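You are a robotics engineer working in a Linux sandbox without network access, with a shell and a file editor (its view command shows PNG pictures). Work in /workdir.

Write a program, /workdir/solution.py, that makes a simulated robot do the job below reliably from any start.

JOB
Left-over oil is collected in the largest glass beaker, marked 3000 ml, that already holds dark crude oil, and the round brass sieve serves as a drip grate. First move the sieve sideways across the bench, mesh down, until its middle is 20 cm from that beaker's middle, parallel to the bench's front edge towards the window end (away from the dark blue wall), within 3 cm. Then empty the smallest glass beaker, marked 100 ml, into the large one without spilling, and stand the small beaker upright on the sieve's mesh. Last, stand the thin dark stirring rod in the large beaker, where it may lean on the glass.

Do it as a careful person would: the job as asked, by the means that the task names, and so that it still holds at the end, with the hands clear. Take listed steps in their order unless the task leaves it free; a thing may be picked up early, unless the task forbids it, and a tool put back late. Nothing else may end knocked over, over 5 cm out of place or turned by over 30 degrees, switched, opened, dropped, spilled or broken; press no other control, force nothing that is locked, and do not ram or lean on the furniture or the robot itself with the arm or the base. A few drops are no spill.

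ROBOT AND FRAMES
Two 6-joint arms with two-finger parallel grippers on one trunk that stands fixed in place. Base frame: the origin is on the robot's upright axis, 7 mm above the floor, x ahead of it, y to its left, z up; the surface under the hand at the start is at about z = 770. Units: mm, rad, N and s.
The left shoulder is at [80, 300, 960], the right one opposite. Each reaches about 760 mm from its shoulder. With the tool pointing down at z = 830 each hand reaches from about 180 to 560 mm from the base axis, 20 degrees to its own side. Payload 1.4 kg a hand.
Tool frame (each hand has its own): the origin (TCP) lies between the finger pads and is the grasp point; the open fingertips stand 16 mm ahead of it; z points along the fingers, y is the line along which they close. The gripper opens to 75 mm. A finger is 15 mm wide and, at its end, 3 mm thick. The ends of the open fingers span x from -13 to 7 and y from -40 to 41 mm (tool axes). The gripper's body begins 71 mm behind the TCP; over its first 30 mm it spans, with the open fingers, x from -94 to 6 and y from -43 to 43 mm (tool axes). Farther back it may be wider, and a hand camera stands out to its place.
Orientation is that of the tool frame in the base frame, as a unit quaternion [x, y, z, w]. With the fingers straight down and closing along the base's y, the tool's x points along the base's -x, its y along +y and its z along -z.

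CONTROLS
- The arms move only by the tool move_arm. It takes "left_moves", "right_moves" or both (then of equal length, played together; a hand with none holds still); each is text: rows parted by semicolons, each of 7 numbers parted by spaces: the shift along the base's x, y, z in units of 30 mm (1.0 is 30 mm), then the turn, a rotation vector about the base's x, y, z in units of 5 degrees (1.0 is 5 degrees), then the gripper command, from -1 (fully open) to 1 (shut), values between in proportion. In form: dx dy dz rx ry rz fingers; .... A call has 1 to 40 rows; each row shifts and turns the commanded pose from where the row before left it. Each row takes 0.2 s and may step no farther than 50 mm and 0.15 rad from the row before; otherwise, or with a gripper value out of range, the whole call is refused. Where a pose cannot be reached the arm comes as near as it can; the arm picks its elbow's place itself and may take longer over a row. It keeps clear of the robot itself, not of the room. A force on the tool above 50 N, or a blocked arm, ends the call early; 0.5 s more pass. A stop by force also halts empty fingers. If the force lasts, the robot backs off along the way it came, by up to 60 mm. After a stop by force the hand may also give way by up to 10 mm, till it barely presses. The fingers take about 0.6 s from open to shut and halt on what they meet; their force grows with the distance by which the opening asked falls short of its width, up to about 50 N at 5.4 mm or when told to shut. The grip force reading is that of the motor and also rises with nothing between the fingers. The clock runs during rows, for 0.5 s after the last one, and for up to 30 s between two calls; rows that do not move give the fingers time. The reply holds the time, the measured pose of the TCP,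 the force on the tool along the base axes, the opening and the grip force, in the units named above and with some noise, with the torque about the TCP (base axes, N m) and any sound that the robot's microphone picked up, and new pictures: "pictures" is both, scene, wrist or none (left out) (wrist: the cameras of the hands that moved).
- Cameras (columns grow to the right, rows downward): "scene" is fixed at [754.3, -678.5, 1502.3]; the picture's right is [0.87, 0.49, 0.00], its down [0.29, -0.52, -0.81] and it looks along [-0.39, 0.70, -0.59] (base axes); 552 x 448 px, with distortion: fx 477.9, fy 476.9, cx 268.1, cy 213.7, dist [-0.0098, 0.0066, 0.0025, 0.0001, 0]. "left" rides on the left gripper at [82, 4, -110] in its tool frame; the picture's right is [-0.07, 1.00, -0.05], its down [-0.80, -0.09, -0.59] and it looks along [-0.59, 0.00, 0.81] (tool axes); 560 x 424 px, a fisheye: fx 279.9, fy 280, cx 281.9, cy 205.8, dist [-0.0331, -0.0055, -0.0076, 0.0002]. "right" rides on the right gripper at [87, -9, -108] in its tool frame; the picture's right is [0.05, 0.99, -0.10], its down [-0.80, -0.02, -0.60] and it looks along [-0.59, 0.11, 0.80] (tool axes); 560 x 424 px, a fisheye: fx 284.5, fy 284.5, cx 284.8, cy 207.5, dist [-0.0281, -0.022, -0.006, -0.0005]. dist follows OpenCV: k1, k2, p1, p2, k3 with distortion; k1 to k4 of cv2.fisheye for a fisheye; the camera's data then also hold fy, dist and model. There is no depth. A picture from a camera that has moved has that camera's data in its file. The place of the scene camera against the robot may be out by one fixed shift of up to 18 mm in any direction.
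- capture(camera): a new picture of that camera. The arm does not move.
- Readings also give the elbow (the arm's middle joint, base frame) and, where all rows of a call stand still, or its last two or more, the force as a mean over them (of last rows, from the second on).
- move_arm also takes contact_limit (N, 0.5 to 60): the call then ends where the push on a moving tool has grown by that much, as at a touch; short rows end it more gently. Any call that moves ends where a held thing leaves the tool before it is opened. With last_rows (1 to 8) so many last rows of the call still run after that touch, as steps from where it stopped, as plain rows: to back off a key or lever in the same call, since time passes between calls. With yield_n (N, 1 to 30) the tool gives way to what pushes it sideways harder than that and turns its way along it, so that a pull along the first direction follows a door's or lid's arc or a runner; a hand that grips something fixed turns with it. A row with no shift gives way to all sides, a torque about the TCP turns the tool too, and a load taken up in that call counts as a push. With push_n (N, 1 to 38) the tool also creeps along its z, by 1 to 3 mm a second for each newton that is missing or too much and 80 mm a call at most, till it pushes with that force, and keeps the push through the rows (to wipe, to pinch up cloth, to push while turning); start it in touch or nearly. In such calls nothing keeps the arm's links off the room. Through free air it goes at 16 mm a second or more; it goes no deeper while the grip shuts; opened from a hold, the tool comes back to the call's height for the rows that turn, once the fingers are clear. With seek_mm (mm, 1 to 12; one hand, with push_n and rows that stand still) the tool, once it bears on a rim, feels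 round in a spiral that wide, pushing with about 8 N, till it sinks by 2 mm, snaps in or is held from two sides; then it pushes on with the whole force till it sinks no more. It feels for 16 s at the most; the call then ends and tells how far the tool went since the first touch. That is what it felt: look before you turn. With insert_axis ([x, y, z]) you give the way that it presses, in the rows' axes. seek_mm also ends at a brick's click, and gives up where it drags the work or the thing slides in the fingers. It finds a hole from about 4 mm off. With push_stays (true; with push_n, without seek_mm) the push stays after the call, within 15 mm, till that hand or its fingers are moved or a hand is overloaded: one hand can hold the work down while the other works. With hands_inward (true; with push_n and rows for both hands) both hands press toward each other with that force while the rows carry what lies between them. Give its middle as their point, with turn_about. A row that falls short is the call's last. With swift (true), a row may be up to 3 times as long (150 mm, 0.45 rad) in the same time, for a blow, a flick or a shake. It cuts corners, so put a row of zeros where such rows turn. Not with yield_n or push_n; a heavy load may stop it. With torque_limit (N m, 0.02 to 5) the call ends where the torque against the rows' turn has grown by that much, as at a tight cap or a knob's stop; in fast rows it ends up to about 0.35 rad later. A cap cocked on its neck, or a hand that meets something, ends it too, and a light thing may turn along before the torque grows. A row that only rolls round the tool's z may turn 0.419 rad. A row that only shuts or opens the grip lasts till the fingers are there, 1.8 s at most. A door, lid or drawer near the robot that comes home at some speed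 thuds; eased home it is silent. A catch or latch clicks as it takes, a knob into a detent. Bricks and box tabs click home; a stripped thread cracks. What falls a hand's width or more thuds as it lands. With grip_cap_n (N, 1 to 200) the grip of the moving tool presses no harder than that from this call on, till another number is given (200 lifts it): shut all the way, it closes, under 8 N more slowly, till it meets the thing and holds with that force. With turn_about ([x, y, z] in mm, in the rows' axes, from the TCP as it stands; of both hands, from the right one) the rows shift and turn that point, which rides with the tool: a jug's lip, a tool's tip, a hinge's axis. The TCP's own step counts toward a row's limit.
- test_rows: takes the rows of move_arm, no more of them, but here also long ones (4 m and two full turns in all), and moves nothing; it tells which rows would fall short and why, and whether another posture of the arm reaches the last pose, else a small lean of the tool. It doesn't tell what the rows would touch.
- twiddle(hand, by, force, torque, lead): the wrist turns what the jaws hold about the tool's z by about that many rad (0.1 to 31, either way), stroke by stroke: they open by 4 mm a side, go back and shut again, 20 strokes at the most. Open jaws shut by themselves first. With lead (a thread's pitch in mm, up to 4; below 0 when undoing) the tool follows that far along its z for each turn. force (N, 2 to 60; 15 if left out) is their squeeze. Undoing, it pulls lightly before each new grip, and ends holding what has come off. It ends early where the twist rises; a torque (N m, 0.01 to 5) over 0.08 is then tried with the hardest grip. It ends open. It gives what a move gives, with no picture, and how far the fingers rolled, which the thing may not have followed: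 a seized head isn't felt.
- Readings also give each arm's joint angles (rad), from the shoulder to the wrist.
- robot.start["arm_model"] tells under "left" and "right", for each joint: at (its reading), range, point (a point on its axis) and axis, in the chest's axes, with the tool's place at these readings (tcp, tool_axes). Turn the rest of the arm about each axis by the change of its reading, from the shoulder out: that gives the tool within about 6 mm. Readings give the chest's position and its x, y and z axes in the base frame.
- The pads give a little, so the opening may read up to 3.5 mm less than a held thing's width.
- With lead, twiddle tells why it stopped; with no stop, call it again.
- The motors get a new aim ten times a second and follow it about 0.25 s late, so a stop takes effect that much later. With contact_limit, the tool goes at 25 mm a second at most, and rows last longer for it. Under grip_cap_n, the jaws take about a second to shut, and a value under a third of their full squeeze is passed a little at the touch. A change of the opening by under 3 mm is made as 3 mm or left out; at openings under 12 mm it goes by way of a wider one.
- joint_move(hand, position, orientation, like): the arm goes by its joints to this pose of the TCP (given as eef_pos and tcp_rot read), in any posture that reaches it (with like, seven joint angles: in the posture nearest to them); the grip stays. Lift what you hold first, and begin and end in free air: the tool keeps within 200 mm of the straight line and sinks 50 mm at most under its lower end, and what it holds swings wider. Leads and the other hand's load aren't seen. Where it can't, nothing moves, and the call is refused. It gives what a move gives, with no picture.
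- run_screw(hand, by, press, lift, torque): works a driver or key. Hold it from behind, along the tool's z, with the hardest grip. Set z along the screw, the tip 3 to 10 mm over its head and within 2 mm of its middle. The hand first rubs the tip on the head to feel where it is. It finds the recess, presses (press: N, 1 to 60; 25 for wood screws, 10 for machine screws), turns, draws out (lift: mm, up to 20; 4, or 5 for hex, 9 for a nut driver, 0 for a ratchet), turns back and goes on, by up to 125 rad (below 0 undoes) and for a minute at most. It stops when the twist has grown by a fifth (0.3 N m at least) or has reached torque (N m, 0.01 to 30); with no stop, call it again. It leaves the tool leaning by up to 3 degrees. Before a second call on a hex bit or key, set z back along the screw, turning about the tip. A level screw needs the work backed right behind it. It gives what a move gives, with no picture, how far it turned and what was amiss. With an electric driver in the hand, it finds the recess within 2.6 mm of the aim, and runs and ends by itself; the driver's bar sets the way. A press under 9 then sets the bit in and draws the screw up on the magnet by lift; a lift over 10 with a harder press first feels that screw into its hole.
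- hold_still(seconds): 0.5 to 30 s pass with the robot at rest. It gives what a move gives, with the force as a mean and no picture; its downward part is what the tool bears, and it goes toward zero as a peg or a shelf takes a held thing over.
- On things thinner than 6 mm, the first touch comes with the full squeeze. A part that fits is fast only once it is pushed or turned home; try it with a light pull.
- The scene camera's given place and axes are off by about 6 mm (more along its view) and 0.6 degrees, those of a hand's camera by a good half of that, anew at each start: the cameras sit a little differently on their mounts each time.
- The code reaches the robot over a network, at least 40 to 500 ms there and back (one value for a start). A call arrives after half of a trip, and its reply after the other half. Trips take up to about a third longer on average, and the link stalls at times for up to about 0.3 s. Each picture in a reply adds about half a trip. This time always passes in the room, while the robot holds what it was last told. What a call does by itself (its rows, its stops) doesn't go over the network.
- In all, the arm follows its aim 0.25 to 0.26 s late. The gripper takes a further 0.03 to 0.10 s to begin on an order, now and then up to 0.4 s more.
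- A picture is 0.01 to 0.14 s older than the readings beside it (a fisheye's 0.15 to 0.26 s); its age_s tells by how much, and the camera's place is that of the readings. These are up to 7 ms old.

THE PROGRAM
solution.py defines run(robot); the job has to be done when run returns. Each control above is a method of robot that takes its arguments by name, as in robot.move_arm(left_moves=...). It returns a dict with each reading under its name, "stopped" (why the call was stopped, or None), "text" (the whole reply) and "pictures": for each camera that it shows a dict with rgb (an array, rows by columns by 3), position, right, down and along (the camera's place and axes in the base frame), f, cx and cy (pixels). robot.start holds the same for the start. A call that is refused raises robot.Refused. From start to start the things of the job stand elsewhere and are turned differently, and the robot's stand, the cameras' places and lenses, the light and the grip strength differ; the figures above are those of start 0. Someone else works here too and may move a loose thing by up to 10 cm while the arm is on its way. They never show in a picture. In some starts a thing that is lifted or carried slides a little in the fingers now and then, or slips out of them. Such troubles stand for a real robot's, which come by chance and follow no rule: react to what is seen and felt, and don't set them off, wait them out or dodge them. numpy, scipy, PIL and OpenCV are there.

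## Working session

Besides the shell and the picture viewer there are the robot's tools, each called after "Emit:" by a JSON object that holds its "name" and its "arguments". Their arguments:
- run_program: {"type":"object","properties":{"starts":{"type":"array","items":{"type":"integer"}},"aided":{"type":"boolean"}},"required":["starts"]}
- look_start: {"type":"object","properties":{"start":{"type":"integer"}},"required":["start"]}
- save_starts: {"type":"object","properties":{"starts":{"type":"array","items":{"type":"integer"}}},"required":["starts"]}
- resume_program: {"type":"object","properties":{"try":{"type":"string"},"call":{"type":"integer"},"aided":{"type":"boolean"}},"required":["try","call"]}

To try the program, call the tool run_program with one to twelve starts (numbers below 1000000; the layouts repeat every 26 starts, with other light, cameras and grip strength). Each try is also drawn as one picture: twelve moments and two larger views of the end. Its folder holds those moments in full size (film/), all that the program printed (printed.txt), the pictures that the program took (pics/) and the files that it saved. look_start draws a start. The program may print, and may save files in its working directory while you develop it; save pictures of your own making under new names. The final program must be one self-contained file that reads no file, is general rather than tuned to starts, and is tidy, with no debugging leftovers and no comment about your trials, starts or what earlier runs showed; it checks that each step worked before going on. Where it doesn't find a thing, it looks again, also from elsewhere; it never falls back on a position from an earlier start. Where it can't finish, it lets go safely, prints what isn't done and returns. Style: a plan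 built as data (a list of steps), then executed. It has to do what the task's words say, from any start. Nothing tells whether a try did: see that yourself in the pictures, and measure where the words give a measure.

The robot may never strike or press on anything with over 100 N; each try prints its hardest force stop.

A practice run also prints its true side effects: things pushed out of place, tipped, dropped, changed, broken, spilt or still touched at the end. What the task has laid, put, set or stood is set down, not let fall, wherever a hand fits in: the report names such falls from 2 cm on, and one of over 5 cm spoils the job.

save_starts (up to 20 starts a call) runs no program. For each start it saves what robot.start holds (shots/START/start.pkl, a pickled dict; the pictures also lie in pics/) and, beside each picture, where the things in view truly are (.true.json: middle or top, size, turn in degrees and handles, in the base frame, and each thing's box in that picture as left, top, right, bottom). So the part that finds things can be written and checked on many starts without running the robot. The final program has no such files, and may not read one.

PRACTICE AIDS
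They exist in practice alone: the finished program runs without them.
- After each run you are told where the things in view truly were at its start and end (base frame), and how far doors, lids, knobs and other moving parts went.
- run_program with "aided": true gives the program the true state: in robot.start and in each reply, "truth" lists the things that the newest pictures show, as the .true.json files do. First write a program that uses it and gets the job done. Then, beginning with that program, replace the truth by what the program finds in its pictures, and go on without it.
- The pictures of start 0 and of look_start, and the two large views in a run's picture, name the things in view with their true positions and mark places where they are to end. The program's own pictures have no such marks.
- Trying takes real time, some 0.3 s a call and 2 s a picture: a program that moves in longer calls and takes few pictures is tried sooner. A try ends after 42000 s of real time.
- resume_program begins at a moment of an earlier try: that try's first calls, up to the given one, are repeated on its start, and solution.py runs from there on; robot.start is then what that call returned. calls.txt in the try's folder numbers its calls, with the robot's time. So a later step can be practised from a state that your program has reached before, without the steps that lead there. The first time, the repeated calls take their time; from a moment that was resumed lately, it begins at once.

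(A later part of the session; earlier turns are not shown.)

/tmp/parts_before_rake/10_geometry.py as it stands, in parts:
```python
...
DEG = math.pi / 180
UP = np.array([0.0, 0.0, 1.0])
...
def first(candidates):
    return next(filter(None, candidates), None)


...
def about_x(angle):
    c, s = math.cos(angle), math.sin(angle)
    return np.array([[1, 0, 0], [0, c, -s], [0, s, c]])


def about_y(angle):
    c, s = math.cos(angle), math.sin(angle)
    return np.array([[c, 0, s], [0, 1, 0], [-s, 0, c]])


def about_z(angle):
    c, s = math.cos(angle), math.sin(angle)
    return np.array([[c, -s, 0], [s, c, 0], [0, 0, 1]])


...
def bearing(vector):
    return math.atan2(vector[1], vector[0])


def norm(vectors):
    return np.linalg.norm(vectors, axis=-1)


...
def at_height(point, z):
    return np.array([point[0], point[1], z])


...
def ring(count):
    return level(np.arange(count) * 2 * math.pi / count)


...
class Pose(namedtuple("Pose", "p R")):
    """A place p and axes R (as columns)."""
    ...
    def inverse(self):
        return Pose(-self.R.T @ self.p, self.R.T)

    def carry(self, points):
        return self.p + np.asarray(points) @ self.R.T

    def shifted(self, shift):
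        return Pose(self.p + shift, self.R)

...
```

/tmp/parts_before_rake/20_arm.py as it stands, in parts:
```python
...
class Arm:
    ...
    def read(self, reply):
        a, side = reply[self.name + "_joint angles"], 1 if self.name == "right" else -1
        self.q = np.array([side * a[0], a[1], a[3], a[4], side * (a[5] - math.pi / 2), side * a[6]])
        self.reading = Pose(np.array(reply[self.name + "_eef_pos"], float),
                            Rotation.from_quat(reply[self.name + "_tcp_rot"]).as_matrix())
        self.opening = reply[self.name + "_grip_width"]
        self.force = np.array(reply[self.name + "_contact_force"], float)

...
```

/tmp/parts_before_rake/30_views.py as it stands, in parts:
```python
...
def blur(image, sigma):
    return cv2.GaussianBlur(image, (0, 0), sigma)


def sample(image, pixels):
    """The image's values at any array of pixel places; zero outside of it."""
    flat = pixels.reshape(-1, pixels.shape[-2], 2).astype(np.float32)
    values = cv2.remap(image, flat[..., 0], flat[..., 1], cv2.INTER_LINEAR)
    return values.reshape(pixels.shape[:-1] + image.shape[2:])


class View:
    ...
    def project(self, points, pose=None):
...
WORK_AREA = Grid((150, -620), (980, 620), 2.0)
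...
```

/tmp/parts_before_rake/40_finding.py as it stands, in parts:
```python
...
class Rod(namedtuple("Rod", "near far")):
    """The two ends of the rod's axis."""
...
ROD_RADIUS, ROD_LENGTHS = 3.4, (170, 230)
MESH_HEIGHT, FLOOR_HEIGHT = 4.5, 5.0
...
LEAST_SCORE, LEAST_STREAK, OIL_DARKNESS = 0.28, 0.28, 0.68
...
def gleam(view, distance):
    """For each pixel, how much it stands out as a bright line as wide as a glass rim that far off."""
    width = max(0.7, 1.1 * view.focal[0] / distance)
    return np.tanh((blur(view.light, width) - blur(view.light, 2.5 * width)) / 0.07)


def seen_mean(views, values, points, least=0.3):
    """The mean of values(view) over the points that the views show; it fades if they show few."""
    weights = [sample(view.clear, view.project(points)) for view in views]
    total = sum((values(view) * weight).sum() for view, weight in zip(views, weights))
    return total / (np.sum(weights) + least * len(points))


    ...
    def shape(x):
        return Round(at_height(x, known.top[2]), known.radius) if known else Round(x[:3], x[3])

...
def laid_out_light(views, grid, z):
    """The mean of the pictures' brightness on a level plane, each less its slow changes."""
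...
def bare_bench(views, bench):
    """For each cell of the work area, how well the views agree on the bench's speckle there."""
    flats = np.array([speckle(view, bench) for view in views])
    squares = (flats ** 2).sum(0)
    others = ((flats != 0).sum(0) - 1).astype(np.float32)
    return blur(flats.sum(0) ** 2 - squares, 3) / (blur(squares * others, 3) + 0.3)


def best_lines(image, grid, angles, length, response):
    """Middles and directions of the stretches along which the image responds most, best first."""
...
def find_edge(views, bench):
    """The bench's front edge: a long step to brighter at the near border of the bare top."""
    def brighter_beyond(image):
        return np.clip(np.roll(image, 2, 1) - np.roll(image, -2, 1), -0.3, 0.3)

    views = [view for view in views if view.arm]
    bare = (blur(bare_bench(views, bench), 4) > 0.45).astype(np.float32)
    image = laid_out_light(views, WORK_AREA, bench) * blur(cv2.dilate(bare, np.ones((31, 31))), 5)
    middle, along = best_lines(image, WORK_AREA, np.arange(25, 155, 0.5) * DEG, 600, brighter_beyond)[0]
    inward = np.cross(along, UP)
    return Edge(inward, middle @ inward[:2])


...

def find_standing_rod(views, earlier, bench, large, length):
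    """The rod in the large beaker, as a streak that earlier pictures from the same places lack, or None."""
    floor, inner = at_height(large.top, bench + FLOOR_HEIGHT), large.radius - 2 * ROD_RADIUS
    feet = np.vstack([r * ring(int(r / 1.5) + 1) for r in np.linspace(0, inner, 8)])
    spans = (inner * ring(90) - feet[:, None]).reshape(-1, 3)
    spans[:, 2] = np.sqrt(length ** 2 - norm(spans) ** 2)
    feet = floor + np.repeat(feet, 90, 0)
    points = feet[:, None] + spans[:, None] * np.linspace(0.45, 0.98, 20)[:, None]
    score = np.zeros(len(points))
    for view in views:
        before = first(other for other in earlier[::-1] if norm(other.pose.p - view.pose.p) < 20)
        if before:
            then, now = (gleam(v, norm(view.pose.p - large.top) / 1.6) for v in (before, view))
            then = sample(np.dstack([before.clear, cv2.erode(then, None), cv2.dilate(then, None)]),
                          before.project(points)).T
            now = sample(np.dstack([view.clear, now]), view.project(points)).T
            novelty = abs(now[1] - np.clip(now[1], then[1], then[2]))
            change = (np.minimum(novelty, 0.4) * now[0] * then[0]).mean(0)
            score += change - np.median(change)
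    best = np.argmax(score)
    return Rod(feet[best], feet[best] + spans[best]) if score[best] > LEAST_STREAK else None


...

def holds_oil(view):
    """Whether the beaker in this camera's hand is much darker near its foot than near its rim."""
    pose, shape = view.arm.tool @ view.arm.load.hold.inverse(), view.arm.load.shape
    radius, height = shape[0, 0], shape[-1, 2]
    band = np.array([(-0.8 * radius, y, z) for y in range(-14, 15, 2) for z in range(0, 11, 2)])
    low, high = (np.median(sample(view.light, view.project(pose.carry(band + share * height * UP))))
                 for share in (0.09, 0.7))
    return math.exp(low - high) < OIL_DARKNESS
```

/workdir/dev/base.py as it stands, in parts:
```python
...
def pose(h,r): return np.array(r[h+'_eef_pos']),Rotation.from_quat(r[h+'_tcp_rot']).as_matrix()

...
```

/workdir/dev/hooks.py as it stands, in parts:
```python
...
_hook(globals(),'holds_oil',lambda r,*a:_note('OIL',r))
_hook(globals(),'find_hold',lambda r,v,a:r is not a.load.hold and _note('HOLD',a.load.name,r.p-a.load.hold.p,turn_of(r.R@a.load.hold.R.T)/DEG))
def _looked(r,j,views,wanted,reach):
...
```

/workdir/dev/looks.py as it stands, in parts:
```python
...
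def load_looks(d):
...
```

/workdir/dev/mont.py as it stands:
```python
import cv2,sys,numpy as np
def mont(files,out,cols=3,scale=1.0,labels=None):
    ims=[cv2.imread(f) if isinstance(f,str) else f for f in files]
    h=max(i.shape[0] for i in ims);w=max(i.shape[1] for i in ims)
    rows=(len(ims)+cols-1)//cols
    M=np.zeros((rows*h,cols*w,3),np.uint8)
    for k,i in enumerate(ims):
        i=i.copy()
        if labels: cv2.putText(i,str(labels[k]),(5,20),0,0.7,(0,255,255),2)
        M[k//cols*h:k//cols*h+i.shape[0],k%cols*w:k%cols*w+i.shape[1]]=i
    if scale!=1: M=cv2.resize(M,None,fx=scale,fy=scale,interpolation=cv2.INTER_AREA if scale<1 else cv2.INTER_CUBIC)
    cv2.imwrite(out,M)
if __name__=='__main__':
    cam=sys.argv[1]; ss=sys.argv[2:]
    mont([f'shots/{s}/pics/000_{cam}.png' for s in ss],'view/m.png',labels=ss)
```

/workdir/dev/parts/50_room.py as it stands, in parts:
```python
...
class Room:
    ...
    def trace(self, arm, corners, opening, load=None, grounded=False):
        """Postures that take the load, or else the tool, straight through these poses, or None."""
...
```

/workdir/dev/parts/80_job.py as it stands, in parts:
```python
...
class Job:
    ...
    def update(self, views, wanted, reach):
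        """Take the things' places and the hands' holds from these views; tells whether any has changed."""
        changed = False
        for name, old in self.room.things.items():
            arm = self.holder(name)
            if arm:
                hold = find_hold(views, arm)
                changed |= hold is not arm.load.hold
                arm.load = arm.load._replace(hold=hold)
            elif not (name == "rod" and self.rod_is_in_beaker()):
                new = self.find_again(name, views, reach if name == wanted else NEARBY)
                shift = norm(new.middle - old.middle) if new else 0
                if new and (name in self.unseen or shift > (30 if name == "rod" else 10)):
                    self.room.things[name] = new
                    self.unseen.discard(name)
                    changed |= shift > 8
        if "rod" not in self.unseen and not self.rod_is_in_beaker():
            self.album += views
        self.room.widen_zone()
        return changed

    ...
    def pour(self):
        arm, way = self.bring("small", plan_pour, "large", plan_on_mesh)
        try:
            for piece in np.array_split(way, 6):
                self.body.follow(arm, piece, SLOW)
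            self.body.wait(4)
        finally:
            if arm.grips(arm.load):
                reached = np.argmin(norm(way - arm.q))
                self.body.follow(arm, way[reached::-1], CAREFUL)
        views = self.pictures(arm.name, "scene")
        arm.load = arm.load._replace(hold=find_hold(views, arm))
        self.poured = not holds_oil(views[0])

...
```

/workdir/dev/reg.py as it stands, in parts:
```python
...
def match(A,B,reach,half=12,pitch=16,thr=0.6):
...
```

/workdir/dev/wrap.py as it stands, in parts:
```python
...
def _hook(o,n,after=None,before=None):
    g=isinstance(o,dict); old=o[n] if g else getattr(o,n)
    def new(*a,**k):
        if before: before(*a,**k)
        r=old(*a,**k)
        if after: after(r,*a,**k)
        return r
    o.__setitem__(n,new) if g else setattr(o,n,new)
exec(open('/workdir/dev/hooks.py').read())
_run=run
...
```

View /workdir/view/m.png

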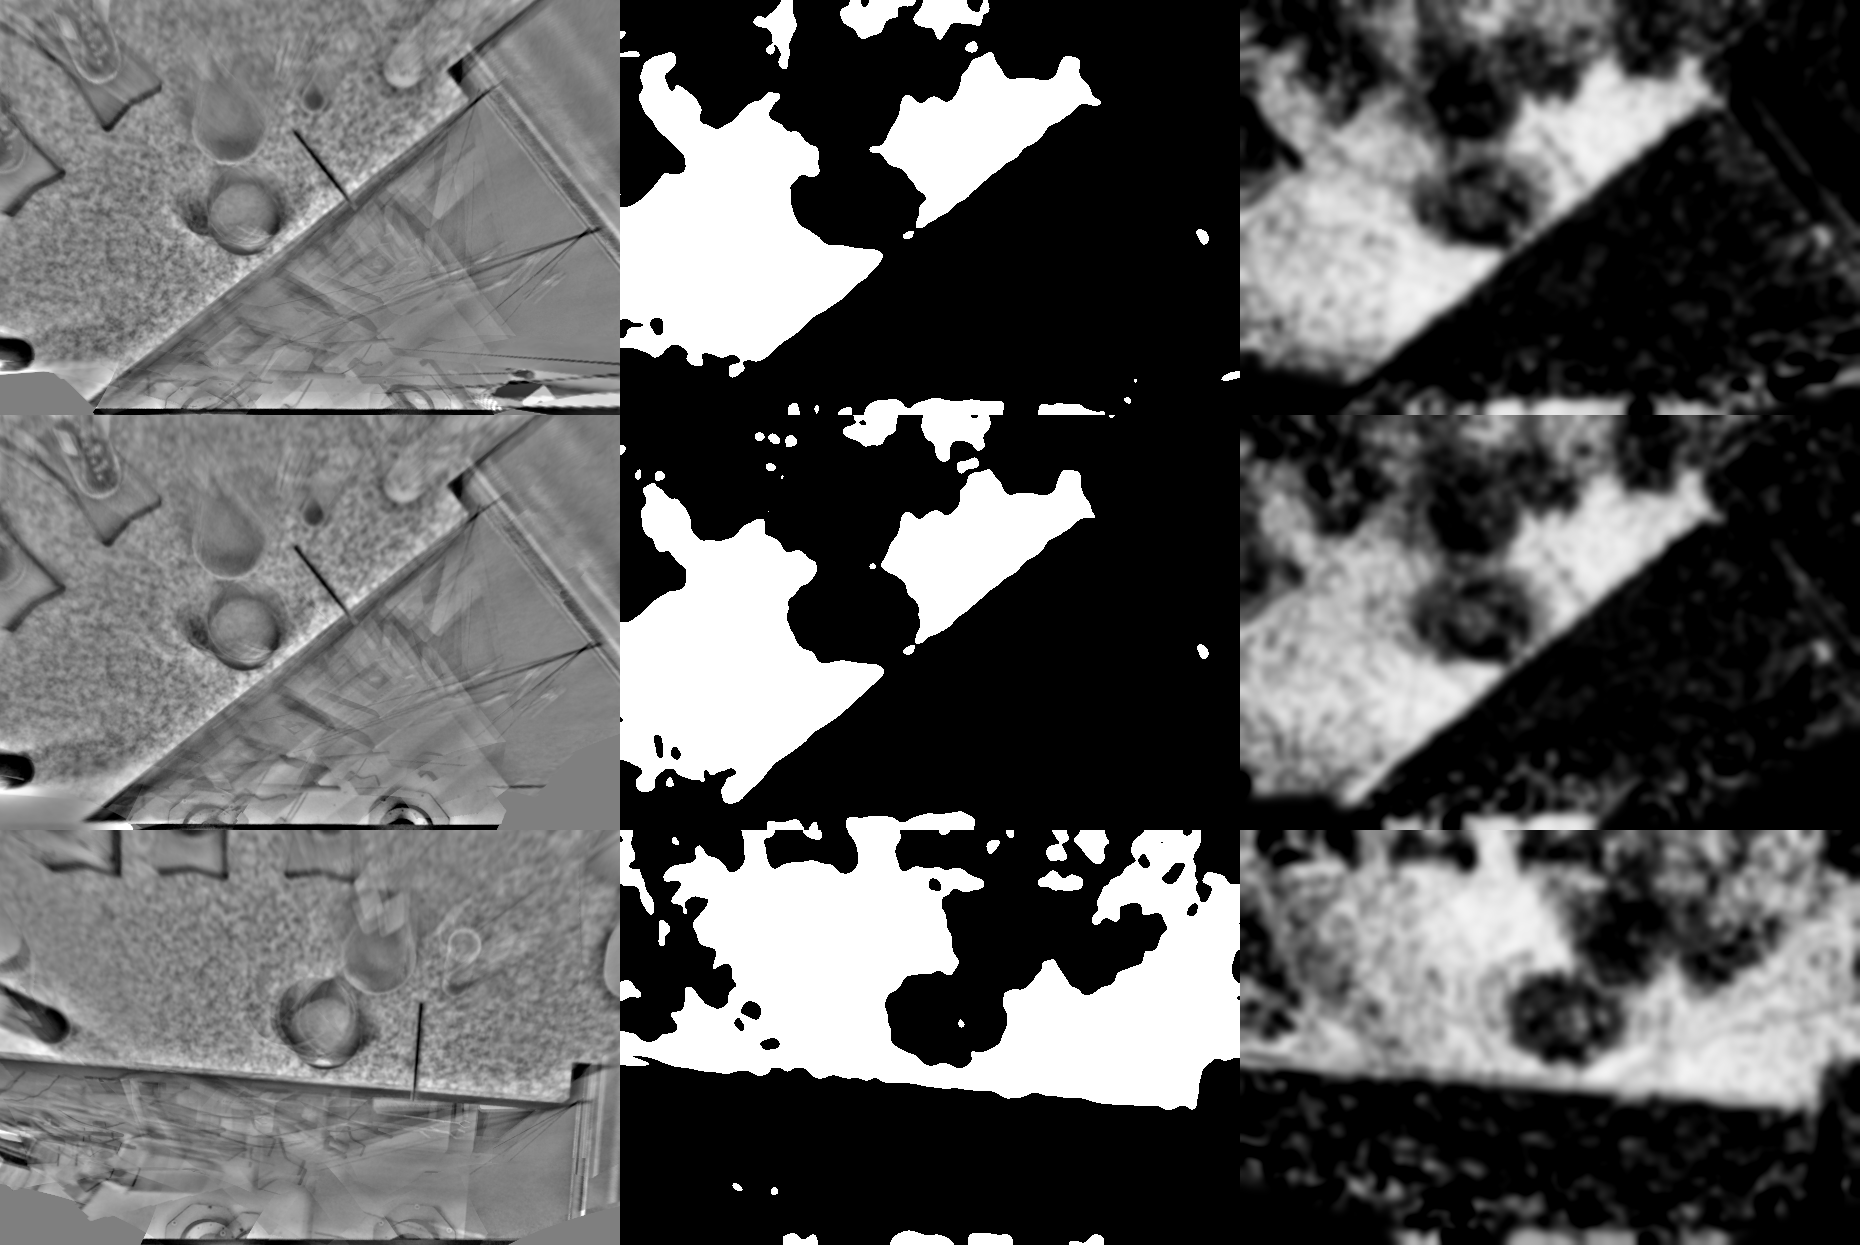

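```bash
cd /workdir && python3 - <<'E'
p='dev/parts/40_finding.py'; s=open(p).read()
old=s[s.index("    bare = (blur(bare_bench(views, bench), 4) > 0.45)"):s.index("    inward = np.cross(along, UP)")]
new='''    bare = (blur(bare_bench(views, bench), 4) > 0.45).astype(np.float32)
    wide = cv2.erode(bare, np.ones((21, 21)), borderValue=0)
    image = laid_out_light(views, WORK_AREA, bench) * blur(cv2.dilate(wide, np.ones((51, 51))), 5)
    angles = np.arange(25, 155, 0.5) * DEG
    middle, along = best_lines(image, WORK_AREA, angles, 600, brighter_beyond)[0]
'''
open(p,'w').write(s.replace(old,new))
E
cat > dev/t11.py <<'E'
import sys; sys.path.insert(0,'/workdir/dev')
import lib
from lib import *
for d in sys.argv[1:]:
    arms,V,bench,T=pickle.load(open(d,'rb'))
    S=[]
    def bl(image, grid, angles, length, response):
        size, found = max(image.shape), []
        centre, new_centre = (np.array(image.shape) - 1) / 2, np.full(2, (size - 1) / 2)
        for angle in angles:
            axes = about_z(angle)[:2, :2]
            warp = np.c_[axes[::-1, ::-1], (centre - axes @ new_centre)[::-1]]
            turned = cv2.warpAffine(image, warp, (size, size), flags=cv2.INTER_LINEAR | cv2.WARP_INVERSE_MAP)
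            S.append(cv2.blur(response(cv2.blur(turned, (1, 9))), (1, int(length / grid.step))).max())
        return best_lines(image,grid,angles,length,response)
    lib.best_lines=bl
    e=find_edge(V,bench); S=np.array(S); k=S.argmax(); o=S[abs(np.arange(len(S))-k)>12].max()
    print(d[11:-4],round(bearing(e.inward)/DEG,1),T['rod']['yaw']+90,round(e.offset),'%.2f %.2f'%(S[k],o),end=' | ')
E
export OMP_NUM_THREADS=1 OPENBLAS_NUM_THREADS=1; ls /tmp/views_*.pkl | xargs -P2 -n10 python3 dev/t11.py
```

```text
007_start12 -5.5 -5.0 298 0.30 0.11 | 007_start17 -1.5 -3.0 295 0.30 0.13 | 007_start18 5.5 6.0 298 0.27 0.16 | 007_start2 -7.0 -7.0 297 0.30 0.11 | 007_start24 -5.0 -5.0 471 0.30 0.12 | 007_start25 -4.0 -4.0 452 0.30 0.16 | 007_start26 -6.5 -6.0 299 0.30 0.11 | 007_start27 6.5 6.0 329 0.30 0.12 | 007_start33 5.5 7.0 436 0.30 0.15 | 007_start36 38.5 38.0 412 0.30 0.14 | 007_start4 -1.5 -2.0 331 0.30 0.13 | 007_start5 5.5 5.0 286 0.29 0.16 | 017_start111 6.0 7.0 438 0.30 0.13 | 017_start128 -4.5 -5.0 473 0.30 0.15 | 017_start130 -6.5 -6.0 301 0.30 0.11 | 017_start140 38.5 38.0 412 0.23 0.10 | 017_start166 38.5 38.0 412 0.24 0.11 | 017_start192 38.5 38.0 412 0.25 0.11 | 017_start218 38.0 38.0 413 0.25 0.11 | 017_start244 38.5 38.0 412 0.25 0.13 | 
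```

```bash
cd /workdir && sed -i 's|return np.clip(np.roll(image, 2, 1) - np.roll(image, -2, 1), -0.3, 0.3)|return np.tanh((np.roll(image, 2, 1) - np.roll(image, -2, 1)) / 0.3)|' dev/parts/40_finding.py; export OMP_NUM_THREADS=1 OPENBLAS_NUM_THREADS=1; ls /tmp/views_*.pkl | xargs -P2 -n10 python3 dev/t11.py; echo; cat dev/looks.py; grep -v -e ' play ' runs/016_start114/trace.txt | sed -n '/^26[0-9]\//,/^30[0-9]\//p' | cut -c1-170 | head -60
```

```text
007_start12 -5.0 -5.0 301 0.95 0.32 | 007_start17 -2.5 -3.0 287 0.89 0.36 | 007_start18 5.5 6.0 298 0.83 0.48 | 007_start2 -7.0 -7.0 297 0.93 0.30 | 007_start24 -5.0 -5.0 473 0.87 0.34 | 007_start25 -4.0 -4.0 452 0.88 0.42 | 007_start26 -6.0 -6.0 302 0.94 0.34 | 007_start27 6.0 6.0 328 0.93 0.35 | 007_start33 6.5 7.0 441 0.87 0.32 | 007_start36 38.5 38.0 412 0.91 0.40 | 007_start4 -2.0 -2.0 329 0.88 0.41 | 007_start5 5.5 5.0 286 0.91 0.48 | 017_start111 6.5 7.0 441 0.80 0.32 | 017_start128 -5.0 -5.0 473 0.85 0.39 | 017_start130 -6.5 -6.0 301 0.91 0.32 | 017_start140 38.5 38.0 412 0.63 0.30 | 017_start166 38.0 38.0 413 0.67 0.30 | 017_start192 38.5 38.0 412 0.70 0.31 | 017_start218 38.0 38.0 413 0.69 0.34 | 017_start244 38.5 38.0 412 0.71 0.35 | 
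import sys; sys.path.insert(0,'/workdir/dev')
from lib import *
from mont import mont
def load_looks(d):
    out=[]
    st=pickle.load(open('/workdir/shots/0/start.pkl','rb'))
    for L in pickle.load(open(glob.glob(f'/workdir/runs/{d}')[-1]+'/looks.pkl','rb')):
        arms={h:Arm(h,st) for h in HANDS}
        for h,a in arms.items():
            a.__dict__.update(L['arms'][h]); a.goal=a.q; a.reading=a.links(a.q).tool
            if a.load: a.load=Load(a.load[0],Pose(*a.load[1]),a.load[2])
        V=[]
        for w in L['views']:
            p=Pose(*w['pose']); v=View(w['name'],dict(rgb=w['rgb'],f=w['focal'][0],fy=w['focal'][1],cx=w['middle'][0],cy=w['middle'][1],dist=w['dist'],model='fisheye' if w['fisheye'] else '',position=p.p,right=p.R[:,0],down=p.R[:,1],along=p.R[:,2]),arms)
            v.mask_robot(); V.append(v)
        th={k:(Rod if k=='rod' else Round)(*v) for k,v in L['things'].items()}
        out.append(dict(n=L['n'],views=V,arms=arms,truth=L['truth'],room=Room(arms,L['bench'],Edge(*L['edge']),th)))
    return out
def show(v,pts=(),crop=None,size=420,gamma=0.7):
    im=(255*(v.rgb/255)**gamma).astype(np.uint8)[...,::-1].copy(); k=1; o=np.zeros(2)
    if crop is not None:
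        c,r=crop; px=v.project(c[None])[0]; h=min(212,r*v.focal[0]/norm(c-v.pose.p)); k=size/2/h; o=px-h
        im=cv2.warpAffine(im,np.array([[k,0,-o[0]*k],[0,k,-o[1]*k]]),(size,size),flags=cv2.INTER_CUBIC)
    for P,col in pts:
        for p in (v.project(np.array(P))-o)*k:
            if abs(p).max()<3000: cv2.circle(im,tuple(p.round().astype(int).tolist()),1,col,-1)
    return im if v.arm is None else im[::-1,::-1].copy()
def outline(L):
    P=[(np.linspace(*t,8) if n=='rod' else t.top+t.radius*ring(16),(0,255,0)) for n,t in L['room'].things.items()]
    for a in L['arms'].values():
        if a.load: s=a.load.shape; P.append(((a.tool@a.load.hold.inverse()).carry(s[::5] if a.load.name=='rod' else s[s[:,2]==s[-1,2]][::2]),(0,0,255)))
    return P
if __name__=='__main__':
    LL=load_looks(sys.argv[1]); print([L['n'] for L in LL]); ims=[];lab=[]
    for a in sys.argv[2:]:
        n,what,r=(a.split(':')+[None,150])[:3] if a.count(':')==0 else (a.split(':')+[150])[:3]
        L=next(L for L in LL if L['n']==int(n))
        c=None if what is None else (L['arms'][what].tool.p if what in HANDS else L['room'].things[what].middle,float(r))
        for v in L['views']: ims.append(show(v,outline(L),c,360)); lab.append(f'{n}{v.name[0]}')
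    if ims: mont(ims,'/workdir/view/m.png',3,1,lab)
260/477 . l 32 [547.6 -78.9 851.4] e [ 0.4 -4.9 4.1] w 27.9 F [-5 7 1]
264/478 LOOK rod False si 0.54 [-1 2] la 0.55 [-1 -0] sm 0.74 [-1 0] ro 0.75 [-0 -1]
265/482 . l 4 [544.1 -76.8 845.8] e [-2.1 -1.8 -1.4] w 27.9 F [-3 2 0]
266/485 . l 11 [562.8 -96.6 807.2] e [ 0.8 -2. 2.9] w 27.9 F [-10 11 2]
267/486 . l 1 [561.7 -96.3 806.4] e [-0.3 -1.7 2.1] w 27.9 F [-5 7 2]
268/486 . l 1 [562.1 -95.9 806.3] e [ 0.1 -1.3 2. ] w 27.9 F [-2 3 2]
269/487 . l 1 [560.3 -93.4 798.7] e [-1.7 1.2 -5.6] w 27.9 F [ 2 -3 1]
270/489 . l 3 [561. -94.4 798.4] e [-1. 0.2 -5.9] w 5.4 F [ 0 -1 0]
271/491 . l 8 [560. -93.8 826.3] e [-1.9 0.7 -8. ] w 5.4 F [ 1 0 -3] T [84. -1. 34.] 90
271/491 TOOK rod left pitch 22 hold [ -4.6 0. 186.9] w 5.4
272/498 . l 28 [ 510.9 -45.4 1158.3] e [-2.1 -2.9 -0.2] w 5.8 F [ 7 -9 7] T [17. -5. 97.] 55
273/504 . l 28 [ 645. 169.6 1198.2] e [ 0.8 1.4 -1.7] w 5.8 F [ 5 -2 1] T [22. -4. 95.] 76
277/505 LOOK large False si 0.49 [-1 1] la 0.57 [-1 -1] sm 0.70 [-2 -0] INHAND rod [ 53. -15. 60.] tilt 76 vs 25
278/512 . l 20 [ 679.4 171.4 1222.9] e [-2.8 0.4 7.1] w 5.8 F [ 2 -1 2] T [22. -4. 94.] 62
279/519 . l 36 [ 745.9 177.3 1027.9] e [ 5. -1.2 28.1] w 5.8 F [0 0 3] T [ 4. -4. 97.] 60
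280/520 . l 1 [ 745.1 177.2 1003.4] e [ 4.2 -1.3 3.6] w 5.8 F [ 3 -1 2] T [-45. -5. 89.] 88
281/521 . l 1 [740.2 178.1 988.4] e [ -0.7 -0.4 -11.4] w 5.8 F [-5 1 1] T [-72. -5. 70.] 106
282/522 . l 1 [738.9 179.2 988.9] e [ -2. 0.7 -10.9] w 5.8 F [ 7 -2 2] T [-72. -5. 70.] 106
283/522 . l 1 [741. 178.8 988.8] e [ 0.1 0.3 -8. ] w 5.8 F [15 -3 4] T [-72. -4. 70.] 107
284/523 . l 1 [742. 178.1 987.9] e [ 1.1 -0.4 -5.8] w 5.8 F [ 9 -2 2] T [-73. -3. 70.] 108
285/524 . l 1 [741.8 178.3 987.3] e [ 0.9 -0.2 -3.4] w 5.8 F [ 9 -3 2] T [-74. -4. 70.] 108
286/525 . l 1 [741.3 176.1 987. ] e [-0.7 -1.6 -0.1] w 5.8 F [-13 2 -3] T [-74. -1. 69.] 108
286/525 touch [725.9 168.6 -0.1]
287/526 . l 3 [741.2 176.1 988.3] e [-0.8 -1.6 1.2] w 19.7 F [-7 1 -2]
287/526 SOUND heard thud, thud
288/529 . l 11 [ 716.7 179.5 1025.7] e [ 0. -1.9 -7.1] w 19.7 F [ 7 -1 1]
289/535 . l 25 [ 273.8 396.4 1161.4] e [-2.5 -4.1 0.5] w 0.0 F [0 1 2]
293/536 STANDING None
293/536 LOOK rod True si 0.54 [-0 0] la 0.61 [-1 -0] sm 0.75 [-2 -0] ro 0.66 [-3 0]
293/536 RECOVER
297/539 LOOK None False si 0.53 [0 0] la 0.61 [-1 -0] sm 0.76 [-1 -0] ro 0.74 [-4 0]
297/539 RECOVER
301/543 LOOK None False si 0.54 [-0 0] la 0.61 [-1 -0] sm 0.76 [-2 -0] ro 0.75 [-4 0]
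```

```bash
cd /workdir && python3 - <<'E'
p='dev/parts/40_finding.py'; s=open(p).read()
a=s.index("def find_standing_rod"); b=s.index("def holds_oil")
new='''def new_streaks(views, earlier, lines):
    """For each line of points, how much shows there that earlier pictures from the same places lack."""
    score = np.zeros(len(lines))
    for view in views:
        before = first(other for other in earlier[::-1] if norm(other.pose.p - view.pose.p) < 20)
        if before:
            then, now = (gleam(v, norm(view.pose.p - lines.mean((0, 1))) / 1.6) for v in (before, view))
            then = sample(np.dstack([before.clear, cv2.erode(then, None), cv2.dilate(then, None)]),
                          before.project(lines)).T
            now = sample(np.dstack([view.clear, now]), view.project(lines)).T
            novelty = abs(now[1] - np.clip(now[1], then[1], then[2]))
            change = (np.minimum(novelty, 0.4) * now[0] * then[0]).mean(0)
            score += change - np.median(change)
    return score


def find_standing_rod(views, earlier, bench, large, length):
    """The rod as it leans in the large beaker, or None."""
    floor, inner = at_height(large.top, bench + FLOOR_HEIGHT), large.radius - 2 * ROD_RADIUS
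    feet = np.vstack([r * ring(int(r / 1.5) + 1) for r in np.linspace(0, inner, 8)])
    spans = (inner * ring(90) - feet[:, None]).reshape(-1, 3)
    spans[:, 2] = np.sqrt(length ** 2 - norm(spans) ** 2)
    feet = floor + np.repeat(feet, 90, 0)
    lines = feet[:, None] + spans[:, None] * np.linspace(0.45, 0.98, 20)[:, None]
    score = new_streaks(views, earlier, lines)
    best = np.argmax(score)
    return Rod(feet[best], feet[best] + spans[best]) if score[best] > LEAST_STREAK else None


def find_rod_hold(views, earlier, arm):
    """How the rod sits in the fingers now: it may have swung round between the pads."""
    hold, tool = arm.load.hold, arm.tool
    pivot = Pose(hold.p[2] * UP, np.eye(3))
    tries = np.array(list(itertools.product(range(-90, 91), (-2, 0, 2), range(-4, 5, 2))))
    line = np.outer(np.linspace(0.03, 0.75, 20), pivot.p) - pivot.p
    lines = [pivot.p + line @ (about_y(swing * DEG) @ about_x(skew * DEG)).T + [slip, 0, 0]
             for swing, skew, slip in tries]
    score = new_streaks([view for view in views if view.arm is not arm], earlier,
                        (tool @ hold.inverse()).carry(lines))
    find_rod_hold.last = tries[np.argmax(score)], score.max(), score[abs(tries[:, 0]) < 6].max()
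    if score.max() < 0.1 + 1.5 * max(score[abs(tries[:, 0]) < 6].max(), 0):
        return hold
    return Pose(pivot.p, about_y(-tries[np.argmax(score), 0] * DEG)) @ pivot.inverse() @ hold


def find_beaker_hold(views, arm):
    """How the small beaker sits in the fingers now: it may have sunk in them."""
    (_, hold, shape), tool = arm.load, arm.tool
    circle = shape[0, 0] * ring(48)
    rings = np.vstack([circle + shape[-1, 2] * UP, 0.96 * circle + 2 * UP])
    images = {view: gleam(view, norm(view.pose.p - tool.p)) for view in views}

    def score(trial):
        points = (tool @ trial.inverse()).carry(rings)
        return seen_mean(views, lambda view: sample(images[view], view.project(points)), points)

    best = max((hold.shifted(sunk * UP) for sunk in range(-6, 26)), key=score)
    return best if score(best) > 0.15 + 1.3 * max(score(hold), 0) else hold


def find_hold(views, earlier, arm):
    if arm.load.name == "rod":
        return find_rod_hold(views, earlier, arm)
    return find_beaker_hold(views, arm) if arm.load.name == "small" else arm.load.hold


'''
open(p,'w').write(s[:a]+new+s[b:])
p='dev/parts/80_job.py'; s=open(p).read()
s=s.replace("hold = find_hold(views, arm)","hold = find_hold(views, self.album, arm)").replace("hold=find_hold(views, arm)","hold=find_beaker_hold(views, arm)")
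open(p,'w').write(s)
p='dev/hooks.py'; s=open(p).read()
s=s.replace("_hook(globals(),'find_hold',lambda r,v,a:","_hook(globals(),'find_hold',lambda r,v,e,a:")
open(p,'w').write(s)
E
cat > dev/t4.py <<'E'
import sys; sys.path.insert(0,'/workdir/dev')
from looks import *
for d in sys.argv[1:]:
    out=[]; album=[]
    for L in load_looks(d):
        held=False
        for a in L['arms'].values():
            if a.load and a.load.name=='rod' and len(L['views'])==3:
                held=True
                h=find_hold(L['views'],album,a); t=L['truth']['rod']; r=find_rod_hold.last
                f=lambda h:round(norm((a.tool@h.inverse()).carry(a.load.shape.mean(0))-t['centre']))
                out.append(f"{L['n']}:e{f(a.load.hold)} {r[0][0]}d {r[1]:.2f}/{r[2]:.2f}"+('' if h is a.load.hold else f" ->e{f(h)}"))
        if not held: album+=L['views']
    if out: print(d[:3]+d[9:],'; '.join(out).replace('0.','.'),end=' | ')
E
export OMP_NUM_THREADS=1 OPENBLAS_NUM_THREADS=1; (cd runs; ls -d 010_* 011_* 014_* 015_* 016_start114) | xargs -P2 -n6 python3 dev/t4.py 2>&1 | tail -5
```

```text
0100 103:e4 -5d .28/.28; 137:e3 1d .40/.40 | 0101 112:e4 -2d .26/.26 | 01013 103:e7 0d .50/.50 | 01024 141:e3 -1d .50/.50; 145:e3 -3d .48/.48; 149:e3 -1d .49/.49; 153:e3 -1d .49/.49 | 0107 132:e3 2d .36/.36 | 0109 103:e8 -1d .46/.46 | 01131 117:e3 5d .22/.22; 155:e3 0d .68/.68 | 01132 112:e8 -1d .50/.50 | 01137 107:e4 -3d .48/.48 | 01141 151:e2 5d .33/.33; 215:e4 3d .32/.32; 247:e5 1d .51/.51 | 01142 124:e6 0d .39/.39 | 01149 115:e3 -1d .16/.16; 153:e6 -4d .36/.36 | 01443 131:e7 -1d .52/.52; 136:e3 0d .55/.55 | 01454 133:e2 -88d .02/.00; 165:e6 -2d .45/.45; 170:e4 -2d .45/.45 | 01455 128:e2 2d .62/.62 | 01456 121:e4 -2d .46/.46 | 01459 147:e3 2d .45/.45; 152:e5 1d .43/.43 | 01460 123:e2 -1d .45/.45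; 153:e2 1d .46/.46 | 015102 164:e4 -6d .31/.31; 198:e4 0d .63/.63 | 01535 124:e5 -1d .42/.42 | 01539 121:e6 0d .30/.30 | 01540 109:e1 2d .36/.36 | 01544 110:e2 1d .58/.58 | 01545 135:e3 1d .69/.69; 164:e3 0d .44/.44 | 01464 119:e3 12d .14/.13; 124:e9 -48d .19/.05 ->e10; 157:e6 0d .33/.33; 162:e8 -41d .28/.01 ->e9; 196:e5 16d .08/.05; 201:e8 -43d .27/.01 ->e10; 238:e3 12d .07/.05; 243:e11 -42d .15/.02 ->e12; 306:e2 1d .57/.57 | 01467 156:e3 4d .32/.32; 204:e3 2d .63/.63 | 01475 137:e6 -1d .11/.11 | 01477 156:e4 10d .52/.49; 188:e4 -1d .33/.33 | 01478 117:e2 2d .65/.65; 158:e3 0d .12/.12 | 016114 145:e24 -86d .02/.00; 156:e23 -90d .00/.00; 161:e20 -37d .01/.00; 277:e82 -52d .36/.03 ->e8 | 01546 113:e5 -2d .33/.33 | 01547 114:e8 -1d .30/.30 | 01548 116:e4 0d .61/.61 | 01553 123:e5 30d .29/.27; 128:e26 0d .33/.33 | 01581 124:e5 1d .46/.46 | 01590 121:e3 1d .40/.40; 158:e2 0d .59/.59 | 
```

```bash
cd /workdir && python3 - <<'E'
p='dev/parts/40_finding.py'; s=open(p).read()
a=s.index("def find_rod_hold"); b=s.index("def find_beaker_hold")
new='''def find_rod_hold(views, earlier, arm):
    """How the rod sits in the fingers now: it may have swung round between the pads."""
    _, hold, shape = arm.load
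    pivot = hold.p[2] * UP
    free = shape[norm(shape - pivot) > 40] - pivot
    tries = np.array(list(itertools.product(range(-90, 91), (-2, 0, 2), range(-4, 5, 2))))
    lines = [pivot + [slip, 0, 0] + free @ about_x(skew * DEG) @ about_y(swing * DEG)
             for swing, skew, slip in tries]
    others = [view for view in views if view.arm is not arm]
    score = new_streaks(others, earlier, (arm.tool @ hold.inverse()).carry(lines))
    find_rod_hold.last = tries[np.argmax(score)], score.max(), score[abs(tries[:, 0]) < 6].max()
    if score.max() < 0.1 + 1.5 * max(0, *score[abs(tries[:, 0]) < 6]):
        return hold
    return Pose(pivot, about_y(tries[np.argmax(score), 0] * DEG)) @ hold.shifted(-pivot)


'''
open(p,'w').write(s[:a]+new+s[b:])
E
export OMP_NUM_THREADS=1 OPENBLAS_NUM_THREADS=1; (cd runs; ls -d 010_* 011_* 014_* 015_* 016_start114) | xargs -P2 -n6 python3 dev/t4.py 2>&1 | tr '|' '\n' | grep -e '->' -e 114; grep -v -e ' play ' runs/014_start64/trace.txt | sed -n '/^10[5-9]\//,/^134\//p' | cut -c1-150 | head -40
```

```text
 01141 151:e2 -7d .28/.27; 215:e4 -2d .28/.28; 247:e5 -1d .51/.51 
 01142 124:e6 0d .37/.37 
 01149 115:e3 -3d .19/.19; 153:e6 2d .34/.34 
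 01464 119:e3 -2d .26/.26; 124:e9 43d .19/.02 ->e10; 157:e6 1d .23/.23; 162:e8 42d .23/.04 ->e9; 196:e5 -12d .17/.16; 201:e8 39d .28/.04 ->e10; 238:e3 -6d .19/.18; 243:e11 37d .27/.03 ->e12; 306:e2 0d .54/.54 
 016114 145:e24 6d .40/.34; 156:e23 -37d .22/.11; 161:e20 3d .36/.36; 277:e82 53d .35/.03 ->e7 
 01547 114:e8 1d .29/.29 
105/227 . r 1 [ 345.7 -254.3 799.7] e [ 0.6 -1. 0.4] w 28.1 F [ 1 -1 4]
106/228 . r 1 [ 345.5 -254.3 796.7] e [ 0.6 -1. 0.4] w 28.1 F [0 0 3]
107/229 . r 1 [ 345.5 -254.5 793.9] e [ 0.9 -1.1 0.6] w 28.1 F [-3 0 4]
108/229 . r 1 [ 345.5 -254.2 793.7] e [ 1.2 -0.8 3.5] w 28.1 F [-2 -1 5]
109/230 . r 1 [ 346. -253.6 793.2] e [ 1.9 -0.2 6. ] w 28.1 F [-3 -1 7]
110/231 . r 1 [ 346. -253.8 793. ] e [ 2.2 -0.3 8.8] w 28.1 F [-2 -1 11]
111/232 . r 1 [ 345.9 -253.5 792.7] e [ 2.4 -0. 11.5] w 28.1 F [-1 0 13]
112/232 . r 1 [ 345.7 -253.5 794.4] e [ 0.1 -0.1 1.5] w 28.1 F [1 0 1]
112/232 touch [ 345.2 -256.1 16.1]
113/235 . r 3 [ 345.7 -254. 794.4] e [ 0.1 -0.6 1.5] w 5.7 F [0 0 0]
114/237 . r 8 [ 344.4 -254.1 824.3] e [-1.3 -0.9 -0.8] w 5.7 F [ 1 0 -1] T [ 3. -1. 15.] 89
114/237 TOOK rod right pitch -10 hold [-12.8 0. 95.7] w 5.7
115/240 . r 9 [ 324.6 -252.4 823.9] e [-3.4 -1.3 -0.4] w 5.7 F [ 4 -1 -2] T [ 2. -1. 15.] 90
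119/241 HOLD rod [6. 0. 0.] [ 0. -43. 0.]
119/241 LOOK None True si 0.54 [-1 -0] la 0.79 [0 1] sm 0.81 [-0 0] INHAND rod [ 3. -3. -9.] tilt 90 vs 134
120/247 . r 15 [ 332.1 -151.8 819.3] e [3.8 1.4 1.3] w 5.7 F [-1 0 2] T [ 1. -2. 14.] 91
124/248 LOOK None False si 0.53 [-0 -1] la 0.77 [0 1] sm 0.80 [-0 1] INHAND rod [ 4. -2. -8.] tilt 91 vs 133
125/252 . r 7 [ 327.8 -153.6 795. ] e [-0.3 -0.2 -0.6] w 5.7 F [ 0 -1 1] T [ 2. -2. 14.] 90
126/253 . r 1 [ 327.3 -153.6 794.5] e [-0.5 -0. 2. ] w 5.7 F [-1 -1 2] T [ 2. -2. 15.] 90
127/253 . r 1 [ 327.2 -152.9 794. ] e [-0.4 0.8 4.5] w 5.7 F [-2 -2 5] T [ 1. -3. 14.] 90
128/254 . r 1 [ 327.2 -153. 793.7] e [-0.2 0.8 7.2] w 5.7 F [-1 -2 10] T [ 1. -3. 14.] 90
129/255 . r 1 [ 327.7 -153.9 795. ] e [ 0.2 -1.1 1. ] w 5.7 F [0 1 1] T [ 2. -2. 15.] 90
129/255 touch [ 253.4 -157.1 77.2]
130/256 . r 3 [ 328.3 -153. 795.4] e [ 0.8 -0.2 1.4] w 27.8 F [2 1 0]
131/259 . r 11 [ 327.9 -154.9 845.8] e [-0.6 -2. 0.6] w 27.8 F [ 1 1 -2]
132/264 . r 20 [ 274. -401.2 1161.9] e [-2.4 -0.8 1. ] w 0.0 F [1 1 2]
136/265 LOOK rod False si 0.51 [-0 -1] la 0.80 [0 1] sm 0.84 [-0 1] ro 0.66 [ 1 -0]
137/273 . r 20 [ 327.2 -155.1 845.1] e [0.6 0.7 0. ] w 28.1 F [ 0 -1 2]
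141/274 LOOK rod False si 0.55 [-0 -1] la 0.78 [0 1] sm 0.82 [-0 1] ro 0.56 [ 4 -1]
142/278 . r 4 [ 330.9 -155.7 844.8] e [ 1.2 0.2 -0.3] w 28.1 F [-4 -1 0]
143/280 . r 10 [ 330.6 -157.5 802.2] e [ 1.3 -1.4 -0.1] w 28.1 F [0 2 3]
144/281 . r 1 [ 330.6 -157.4 799.8] e [ 1.5 -1.2 0.5] w 28.1 F [1 0 2]
145/282 . r 1 [ 329.7 -157.6 796.1] e [ 0.8 -1.2 -0.2] w 28.1 F [0 0 3]
146/283 . r 1 [ 330. -157.6 794.4] e [ 1.4 -1.1 1.2] w 27.8 F [0 0 5]
147/284 . r 1 [ 329.9 -157.5 794.2] e [ 1.5 -0.9 4. ] w 27.8 F [0 0 7]
148/284 . r 1 [ 329.9 -157.3 793.8] e [ 1.8 -0.6 6.6] w 27.8 F [0 1 9]
149/285 . r 1 [ 329.7 -157. 793.4] e [ 1.8 -0.2 9.3] w 27.8 F [-2 -1 13]
150/286 . r 1 [ 329.2 -157.5 794.6] e [-0.5 -0.2 1.4] w 28.1 F [1 0 3]
150/286 touch [ 329.1 -166.8 16.4]
151/288 . r 3 [ 329.6 -157.1 794.6] e [-0.1 0.2 1.4] w 5.7 F [-2 0 2]
```

```bash
cd /workdir && python3 - <<'E'
import glob,re,pickle,numpy as np
np.set_printoptions(suppress=True,precision=1,linewidth=200)
for d in sorted(glob.glob('runs/01[456]_*')):
    E=[]
    for l in open(d+'/trace.txt'):
        m=re.match(r'(\d+)/\d+ \. [lr] (\d+) \[.*?\] e \[(.*?)\]',l)
        if m: E.append((np.linalg.norm([float(x) for x in m[3].split()]),int(m[1]),int(m[2])))
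    LL=pickle.load(open(d+'/looks.pkl','rb'))
    dr=np.max([abs(a['droop']) for L in LL for a in L['arms'].values()],0)*57.3; ld=np.max([abs(a['lead']) for L in LL for a in L['arms'].values()],0)*57.3
    print(d[5:8]+d[14:],[(round(e),n,r) for e,n,r in sorted(E)[::-1][:3]],dr.max().round(1),ld.max().round(1),end=' | ')
E
grep -v -e ' play ' runs/016_start114/trace.txt | sed -n '/^1[2-7][0-9]\//p' | cut -c1-130 | sed -n '8,52p'
```

```text
01443 [(16, 147, 11), (12, 98, 1), (11, 35, 6)] 2.3 0.6 | 01454 [(13, 40, 6), (12, 125, 1), (11, 68, 8)] 0.9 0.6 | 01455 [(13, 61, 8), (13, 92, 1), (12, 32, 6)] 0.9 0.6 | 01456 [(13, 129, 1), (11, 33, 6), (11, 95, 1)] 1.4 0.6 | 01459 [(17, 62, 8), (12, 93, 1), (12, 124, 1)] 1.2 0.6 | 01460 [(16, 48, 1), (14, 93, 1), (13, 47, 1)] 0.6 0.6 | 01464 [(12, 188, 1), (12, 89, 1), (12, 111, 1)] 1.3 0.6 | 01467 [(13, 63, 8), (13, 148, 1), (12, 33, 6)] 0.8 0.6 | 01475 [(13, 35, 6), (12, 128, 1), (10, 65, 8)] 0.9 0.6 | 01476 [] 0.0 0.6 | 01477 [(17, 64, 8), (13, 109, 8), (12, 148, 1)] 1.4 0.6 | 01478 [(14, 149, 1), (12, 58, 9), (12, 109, 1)] 1.5 0.6 | 015102 [(15, 60, 8), (13, 156, 1), (12, 94, 1)] 1.6 0.6 | 01535 [(21, 47, 1), (17, 46, 1), (15, 45, 1)] 1.2 0.6 | 01539 [(17, 96, 1), (16, 48, 1), (15, 95, 1)] 1.0 0.6 | 01540 [(21, 58, 8), (10, 77, 31), (9, 120, 11)] 1.5 0.6 | 01544 [(13, 58, 8), (11, 33, 6), (9, 120, 1)] 0.5 0.6 | 01545 [(13, 59, 8), (9, 127, 1), (9, 91, 1)] 1.0 0.6 | 01546 [(13, 59, 8), (13, 123, 1), (10, 32, 6)] 1.2 0.6 | 01547 [(16, 60, 8), (10, 90, 1), (9, 32, 6)] 1.6 0.6 | 01548 [(14, 126, 1), (12, 58, 8), (12, 125, 1)] 1.5 0.6 | 01553 [(16, 35, 6), (12, 65, 8), (11, 40, 4)] 0.9 0.6 | 01581 [(15, 100, 1), (11, 99, 1), (11, 63, 8)] 0.9 0.6 | 01590 [(12, 113, 1), (11, 62, 9), (10, 32, 6)] 1.1 0.6 | 016114 [(29, 279, 36), (19,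 48, 1), (16, 37, 6)] 1.2 0.6 | 016140 [(35, 39, 37), (25, 40, 1), (18, 42, 1)] 0.7 0.6 | 127/210 . r 1 [570.6 -82.7 798.9] e [0.5 1.3 0.6] w 27.9 F [8 2 0]
128/211 . r 1 [569.4 -83.4 794.4] e [-0.7 0.6 -0.8] w 27.9 F [ 1 -1 2]
129/212 . r 1 [570.2 -83. 793.1] e [0.1 1. 0.9] w 27.9 F [-6 -3 3]
130/212 . r 1 [570.9 -82.9 791. ] e [0.9 1.1 1.8] w 27.9 F [0 0 2]
131/213 . r 1 [571. -82.6 788.5] e [1. 1.4 2.3] w 27.9 F [4 2 1]
132/214 . r 1 [571.2 -83.2 785.4] e [1.3 0.8 2.2] w 27.9 F [6 3 1]
133/215 . r 1 [570.8 -82.7 782.9] e [0.9 1.3 2.8] w 27.9 F [6 2 2]
134/216 . r 1 [570.8 -83. 782.4] e [0.9 1.1 5.3] w 27.9 F [4 2 3]
135/216 . r 1 [570.8 -83.1 782.2] e [1. 1. 8.1] w 27.9 F [2 1 4]
136/217 . r 1 [570.9 -83.1 781.4] e [ 1.1 1. 10.3] w 27.9 F [5 2 5]
137/218 . r 1 [570.6 -82.6 781.1] e [ 0.8 1.5 13.1] w 27.9 F [2 1 5]
138/219 . r 1 [570.4 -82.7 782.2] e [ 0.1 -0.5 4.1] w 27.9 F [2 1 2]
138/219 touch [571.5 -82.5 -8.1]
139/221 . r 3 [569.6 -83.1 779.1] e [-0.7 -0.9 1. ] w 4.8 F [3 1 2]
140/224 . r 12 [566.9 -86.1 829.2] e [-3.2 -2.1 -7. ] w 4.8 F [ 1 0 -1] T [-83. -1. 18.] 89
140/224 TOOK rod right pitch -20 hold [-12.2 0. 15.5] w 4.8
141/232 . r 29 [651.8 78.5 903.5] e [0.7 1.2 7. ] w 4.8 F [-6 -2 2] T [-83. 1. 18.] 90
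145/233 LOOK small False si 0.66 [0 0] la 0.55 [-0 -1] sm 0.70 [-1 -1] INHAND rod [ -8. -19. 11.] tilt 90 vs 90
146/239 . r 4 [649.7 78.4 895. ] e [ 0.5 1.4 -0.5] w 4.8 F [13 7 -2] T [-83. -4. 18.] 90
147/242 . r 13 [649.8 77.4 864.8] e [0.5 0.4 6.8] w 4.8 F [-4 -1 2] T [-83. -1. 19.] 90
148/246 . r 16 [643.2 71.7 812.8] e [-3.4 1.1 -7.6] w 4.8 F [ 7 4 -2] T [-83. -2. 19.] 89
149/251 . r 26 [650.6 58.1 817.4] e [-1. -0. -3.2] w 4.8 F [ 6 2 -3] T [-86. -3. 19.] 89
150/257 . r 26 [672.2 65. 827.2] e [ 0.9 -0.7 6.7] w 4.8 F [-7 -4 2] T [-86. -2. 20.] 90
151/260 . r 13 [669.6 64.5 847. ] e [ -1.7 -1.2 -11. ] w 4.8 F [ 4 3 -2] T [-85. -2. 21.] 89
152/263 . r 13 [670.8 66.3 892.7] e [-0.4 0.6 -2.8] w 4.8 F [-1 -1 -3] T [-85. -3. 20.] 89
156/264 LOOK small True si 0.66 [0 0] la 0.66 [-1 -1] sm 0.74 [-1 0] INHAND rod [-15. -15. 9.] tilt 89 vs 90
157/274 . r 35 [568.5 -84.1 835.8] e [-1.4 -0.2 0. ] w 4.8 F [-3 -1 -1] T [-82. 0. 21.] 86
161/275 LOOK None False si 0.55 [0 1] la 0.80 [-1 0] sm 0.67 [-0 0] INHAND rod [ 0. 0. 21.] tilt 86 vs 90
162/279 . r 7 [574.2 -83. 818.1] e [4.1 1. 4.7] w 4.8 F [1 1 1] T [-82. -1. 20.] 87
163/280 . r 1 [565.3 -85.1 802.9] e [ -4.8 -1.1 -10.5] w 4.4 F [11 4 0] T [-81. -2. 21.] 85
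164/281 . r 1 [567.1 -85.8 804.9] e [-3. -1.8 -8.5] w 4.4 F [-2 0 0] T [-82. -0. 21.] 86
165/282 . r 1 [570.5 -82.7 816.3] e [0.4 1.3 2.9] w 4.4 F [12 5 -1] T [-81. -2. 21.] 87
166/282 . r 1 [569.7 -84.3 807.1] e [-0.4 -0.3 -3.3] w 4.4 F [7 3 2] T [-82. -1. 21.] 86
167/283 . r 1 [569.8 -83.7 803.6] e [-0.2 0.3 -3.8] w 4.4 F [5 2 1] T [-81. -1. 21.] 87
168/284 . r 1 [568.9 -83.3 800.2] e [-1.1 0.7 -4.2] w 4.4 F [-4 -1 0] T [-82. -2. 20.] 86
169/285 . r 1 [570.5 -83.6 799.2] e [ 0.5 0.4 -2.2] w 4.4 F [4 2 1] T [-81. -1. 20.] 87
170/285 . r 1 [569. -84.3 795. ] e [-0.9 -0.3 -3.4] w 4.4 F [3 2 0] T [-82. -1. 21.] 87
171/286 . r 1 [570. -83.9 795.3] e [ 0.1 0.1 -0.1] w 4.4 F [0 0 1] T [-82. -1. 21.] 87
172/287 . r 1 [570.5 -83.7 793.9] e [0.6 0.3 1.5] w 4.4 F [4 1 0] T [-82. -1. 20.] 87
173/288 . r 1 [570.7 -83.7 792.5] e [0.8 0.3 3.2] w 4.4 F [0 0 1] T [-82. -1. 20.] 87
174/289 . r 1 [568.8 -83.4 792.6] e [-1.8 0.8 0.2] w 4.4 F [-8 -4 0] T [-82. -2. 21.] 87
174/289 touch [558.3 -92.7 -9.7]
175/290 . r 3 [571.9 -81.6 796.7] e [1.3 2.6 4.3] w 27.5 F [3 0 0]
176/293 . r 11 [569.9 -81.1 843.1] e [-1.9 0.5 -3.6] w 27.5 F [-1 -1 -2]
177/299 . r 27 [ 275.5 -398.2 1161.2] e [-0.8 2.3 0.3] w 0.0 F [2 1 2]
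```

```bash
cd /workdir && cat > solution.py <<'E'
import numpy as np
def run(robot):
    out=[robot.start['right_eef_pos'][2]]; t=[robot.start['time_s']]
    for k in range(14):
        r=robot.hold_still(seconds=0.5); out.append(r['right_eef_pos'][2]); t.append(r['time_s'])
    print(out); print(np.round(np.diff(t),2).tolist())
E
sed -n '139,143p' runs/016_start114/calls.txt | cut -c1-80
```

```text
139 220.8 s move_arm
140 223.8 s move_arm
141 232.1 s move_arm
142 233.3 s hold_still
143 233.3 s capture
```

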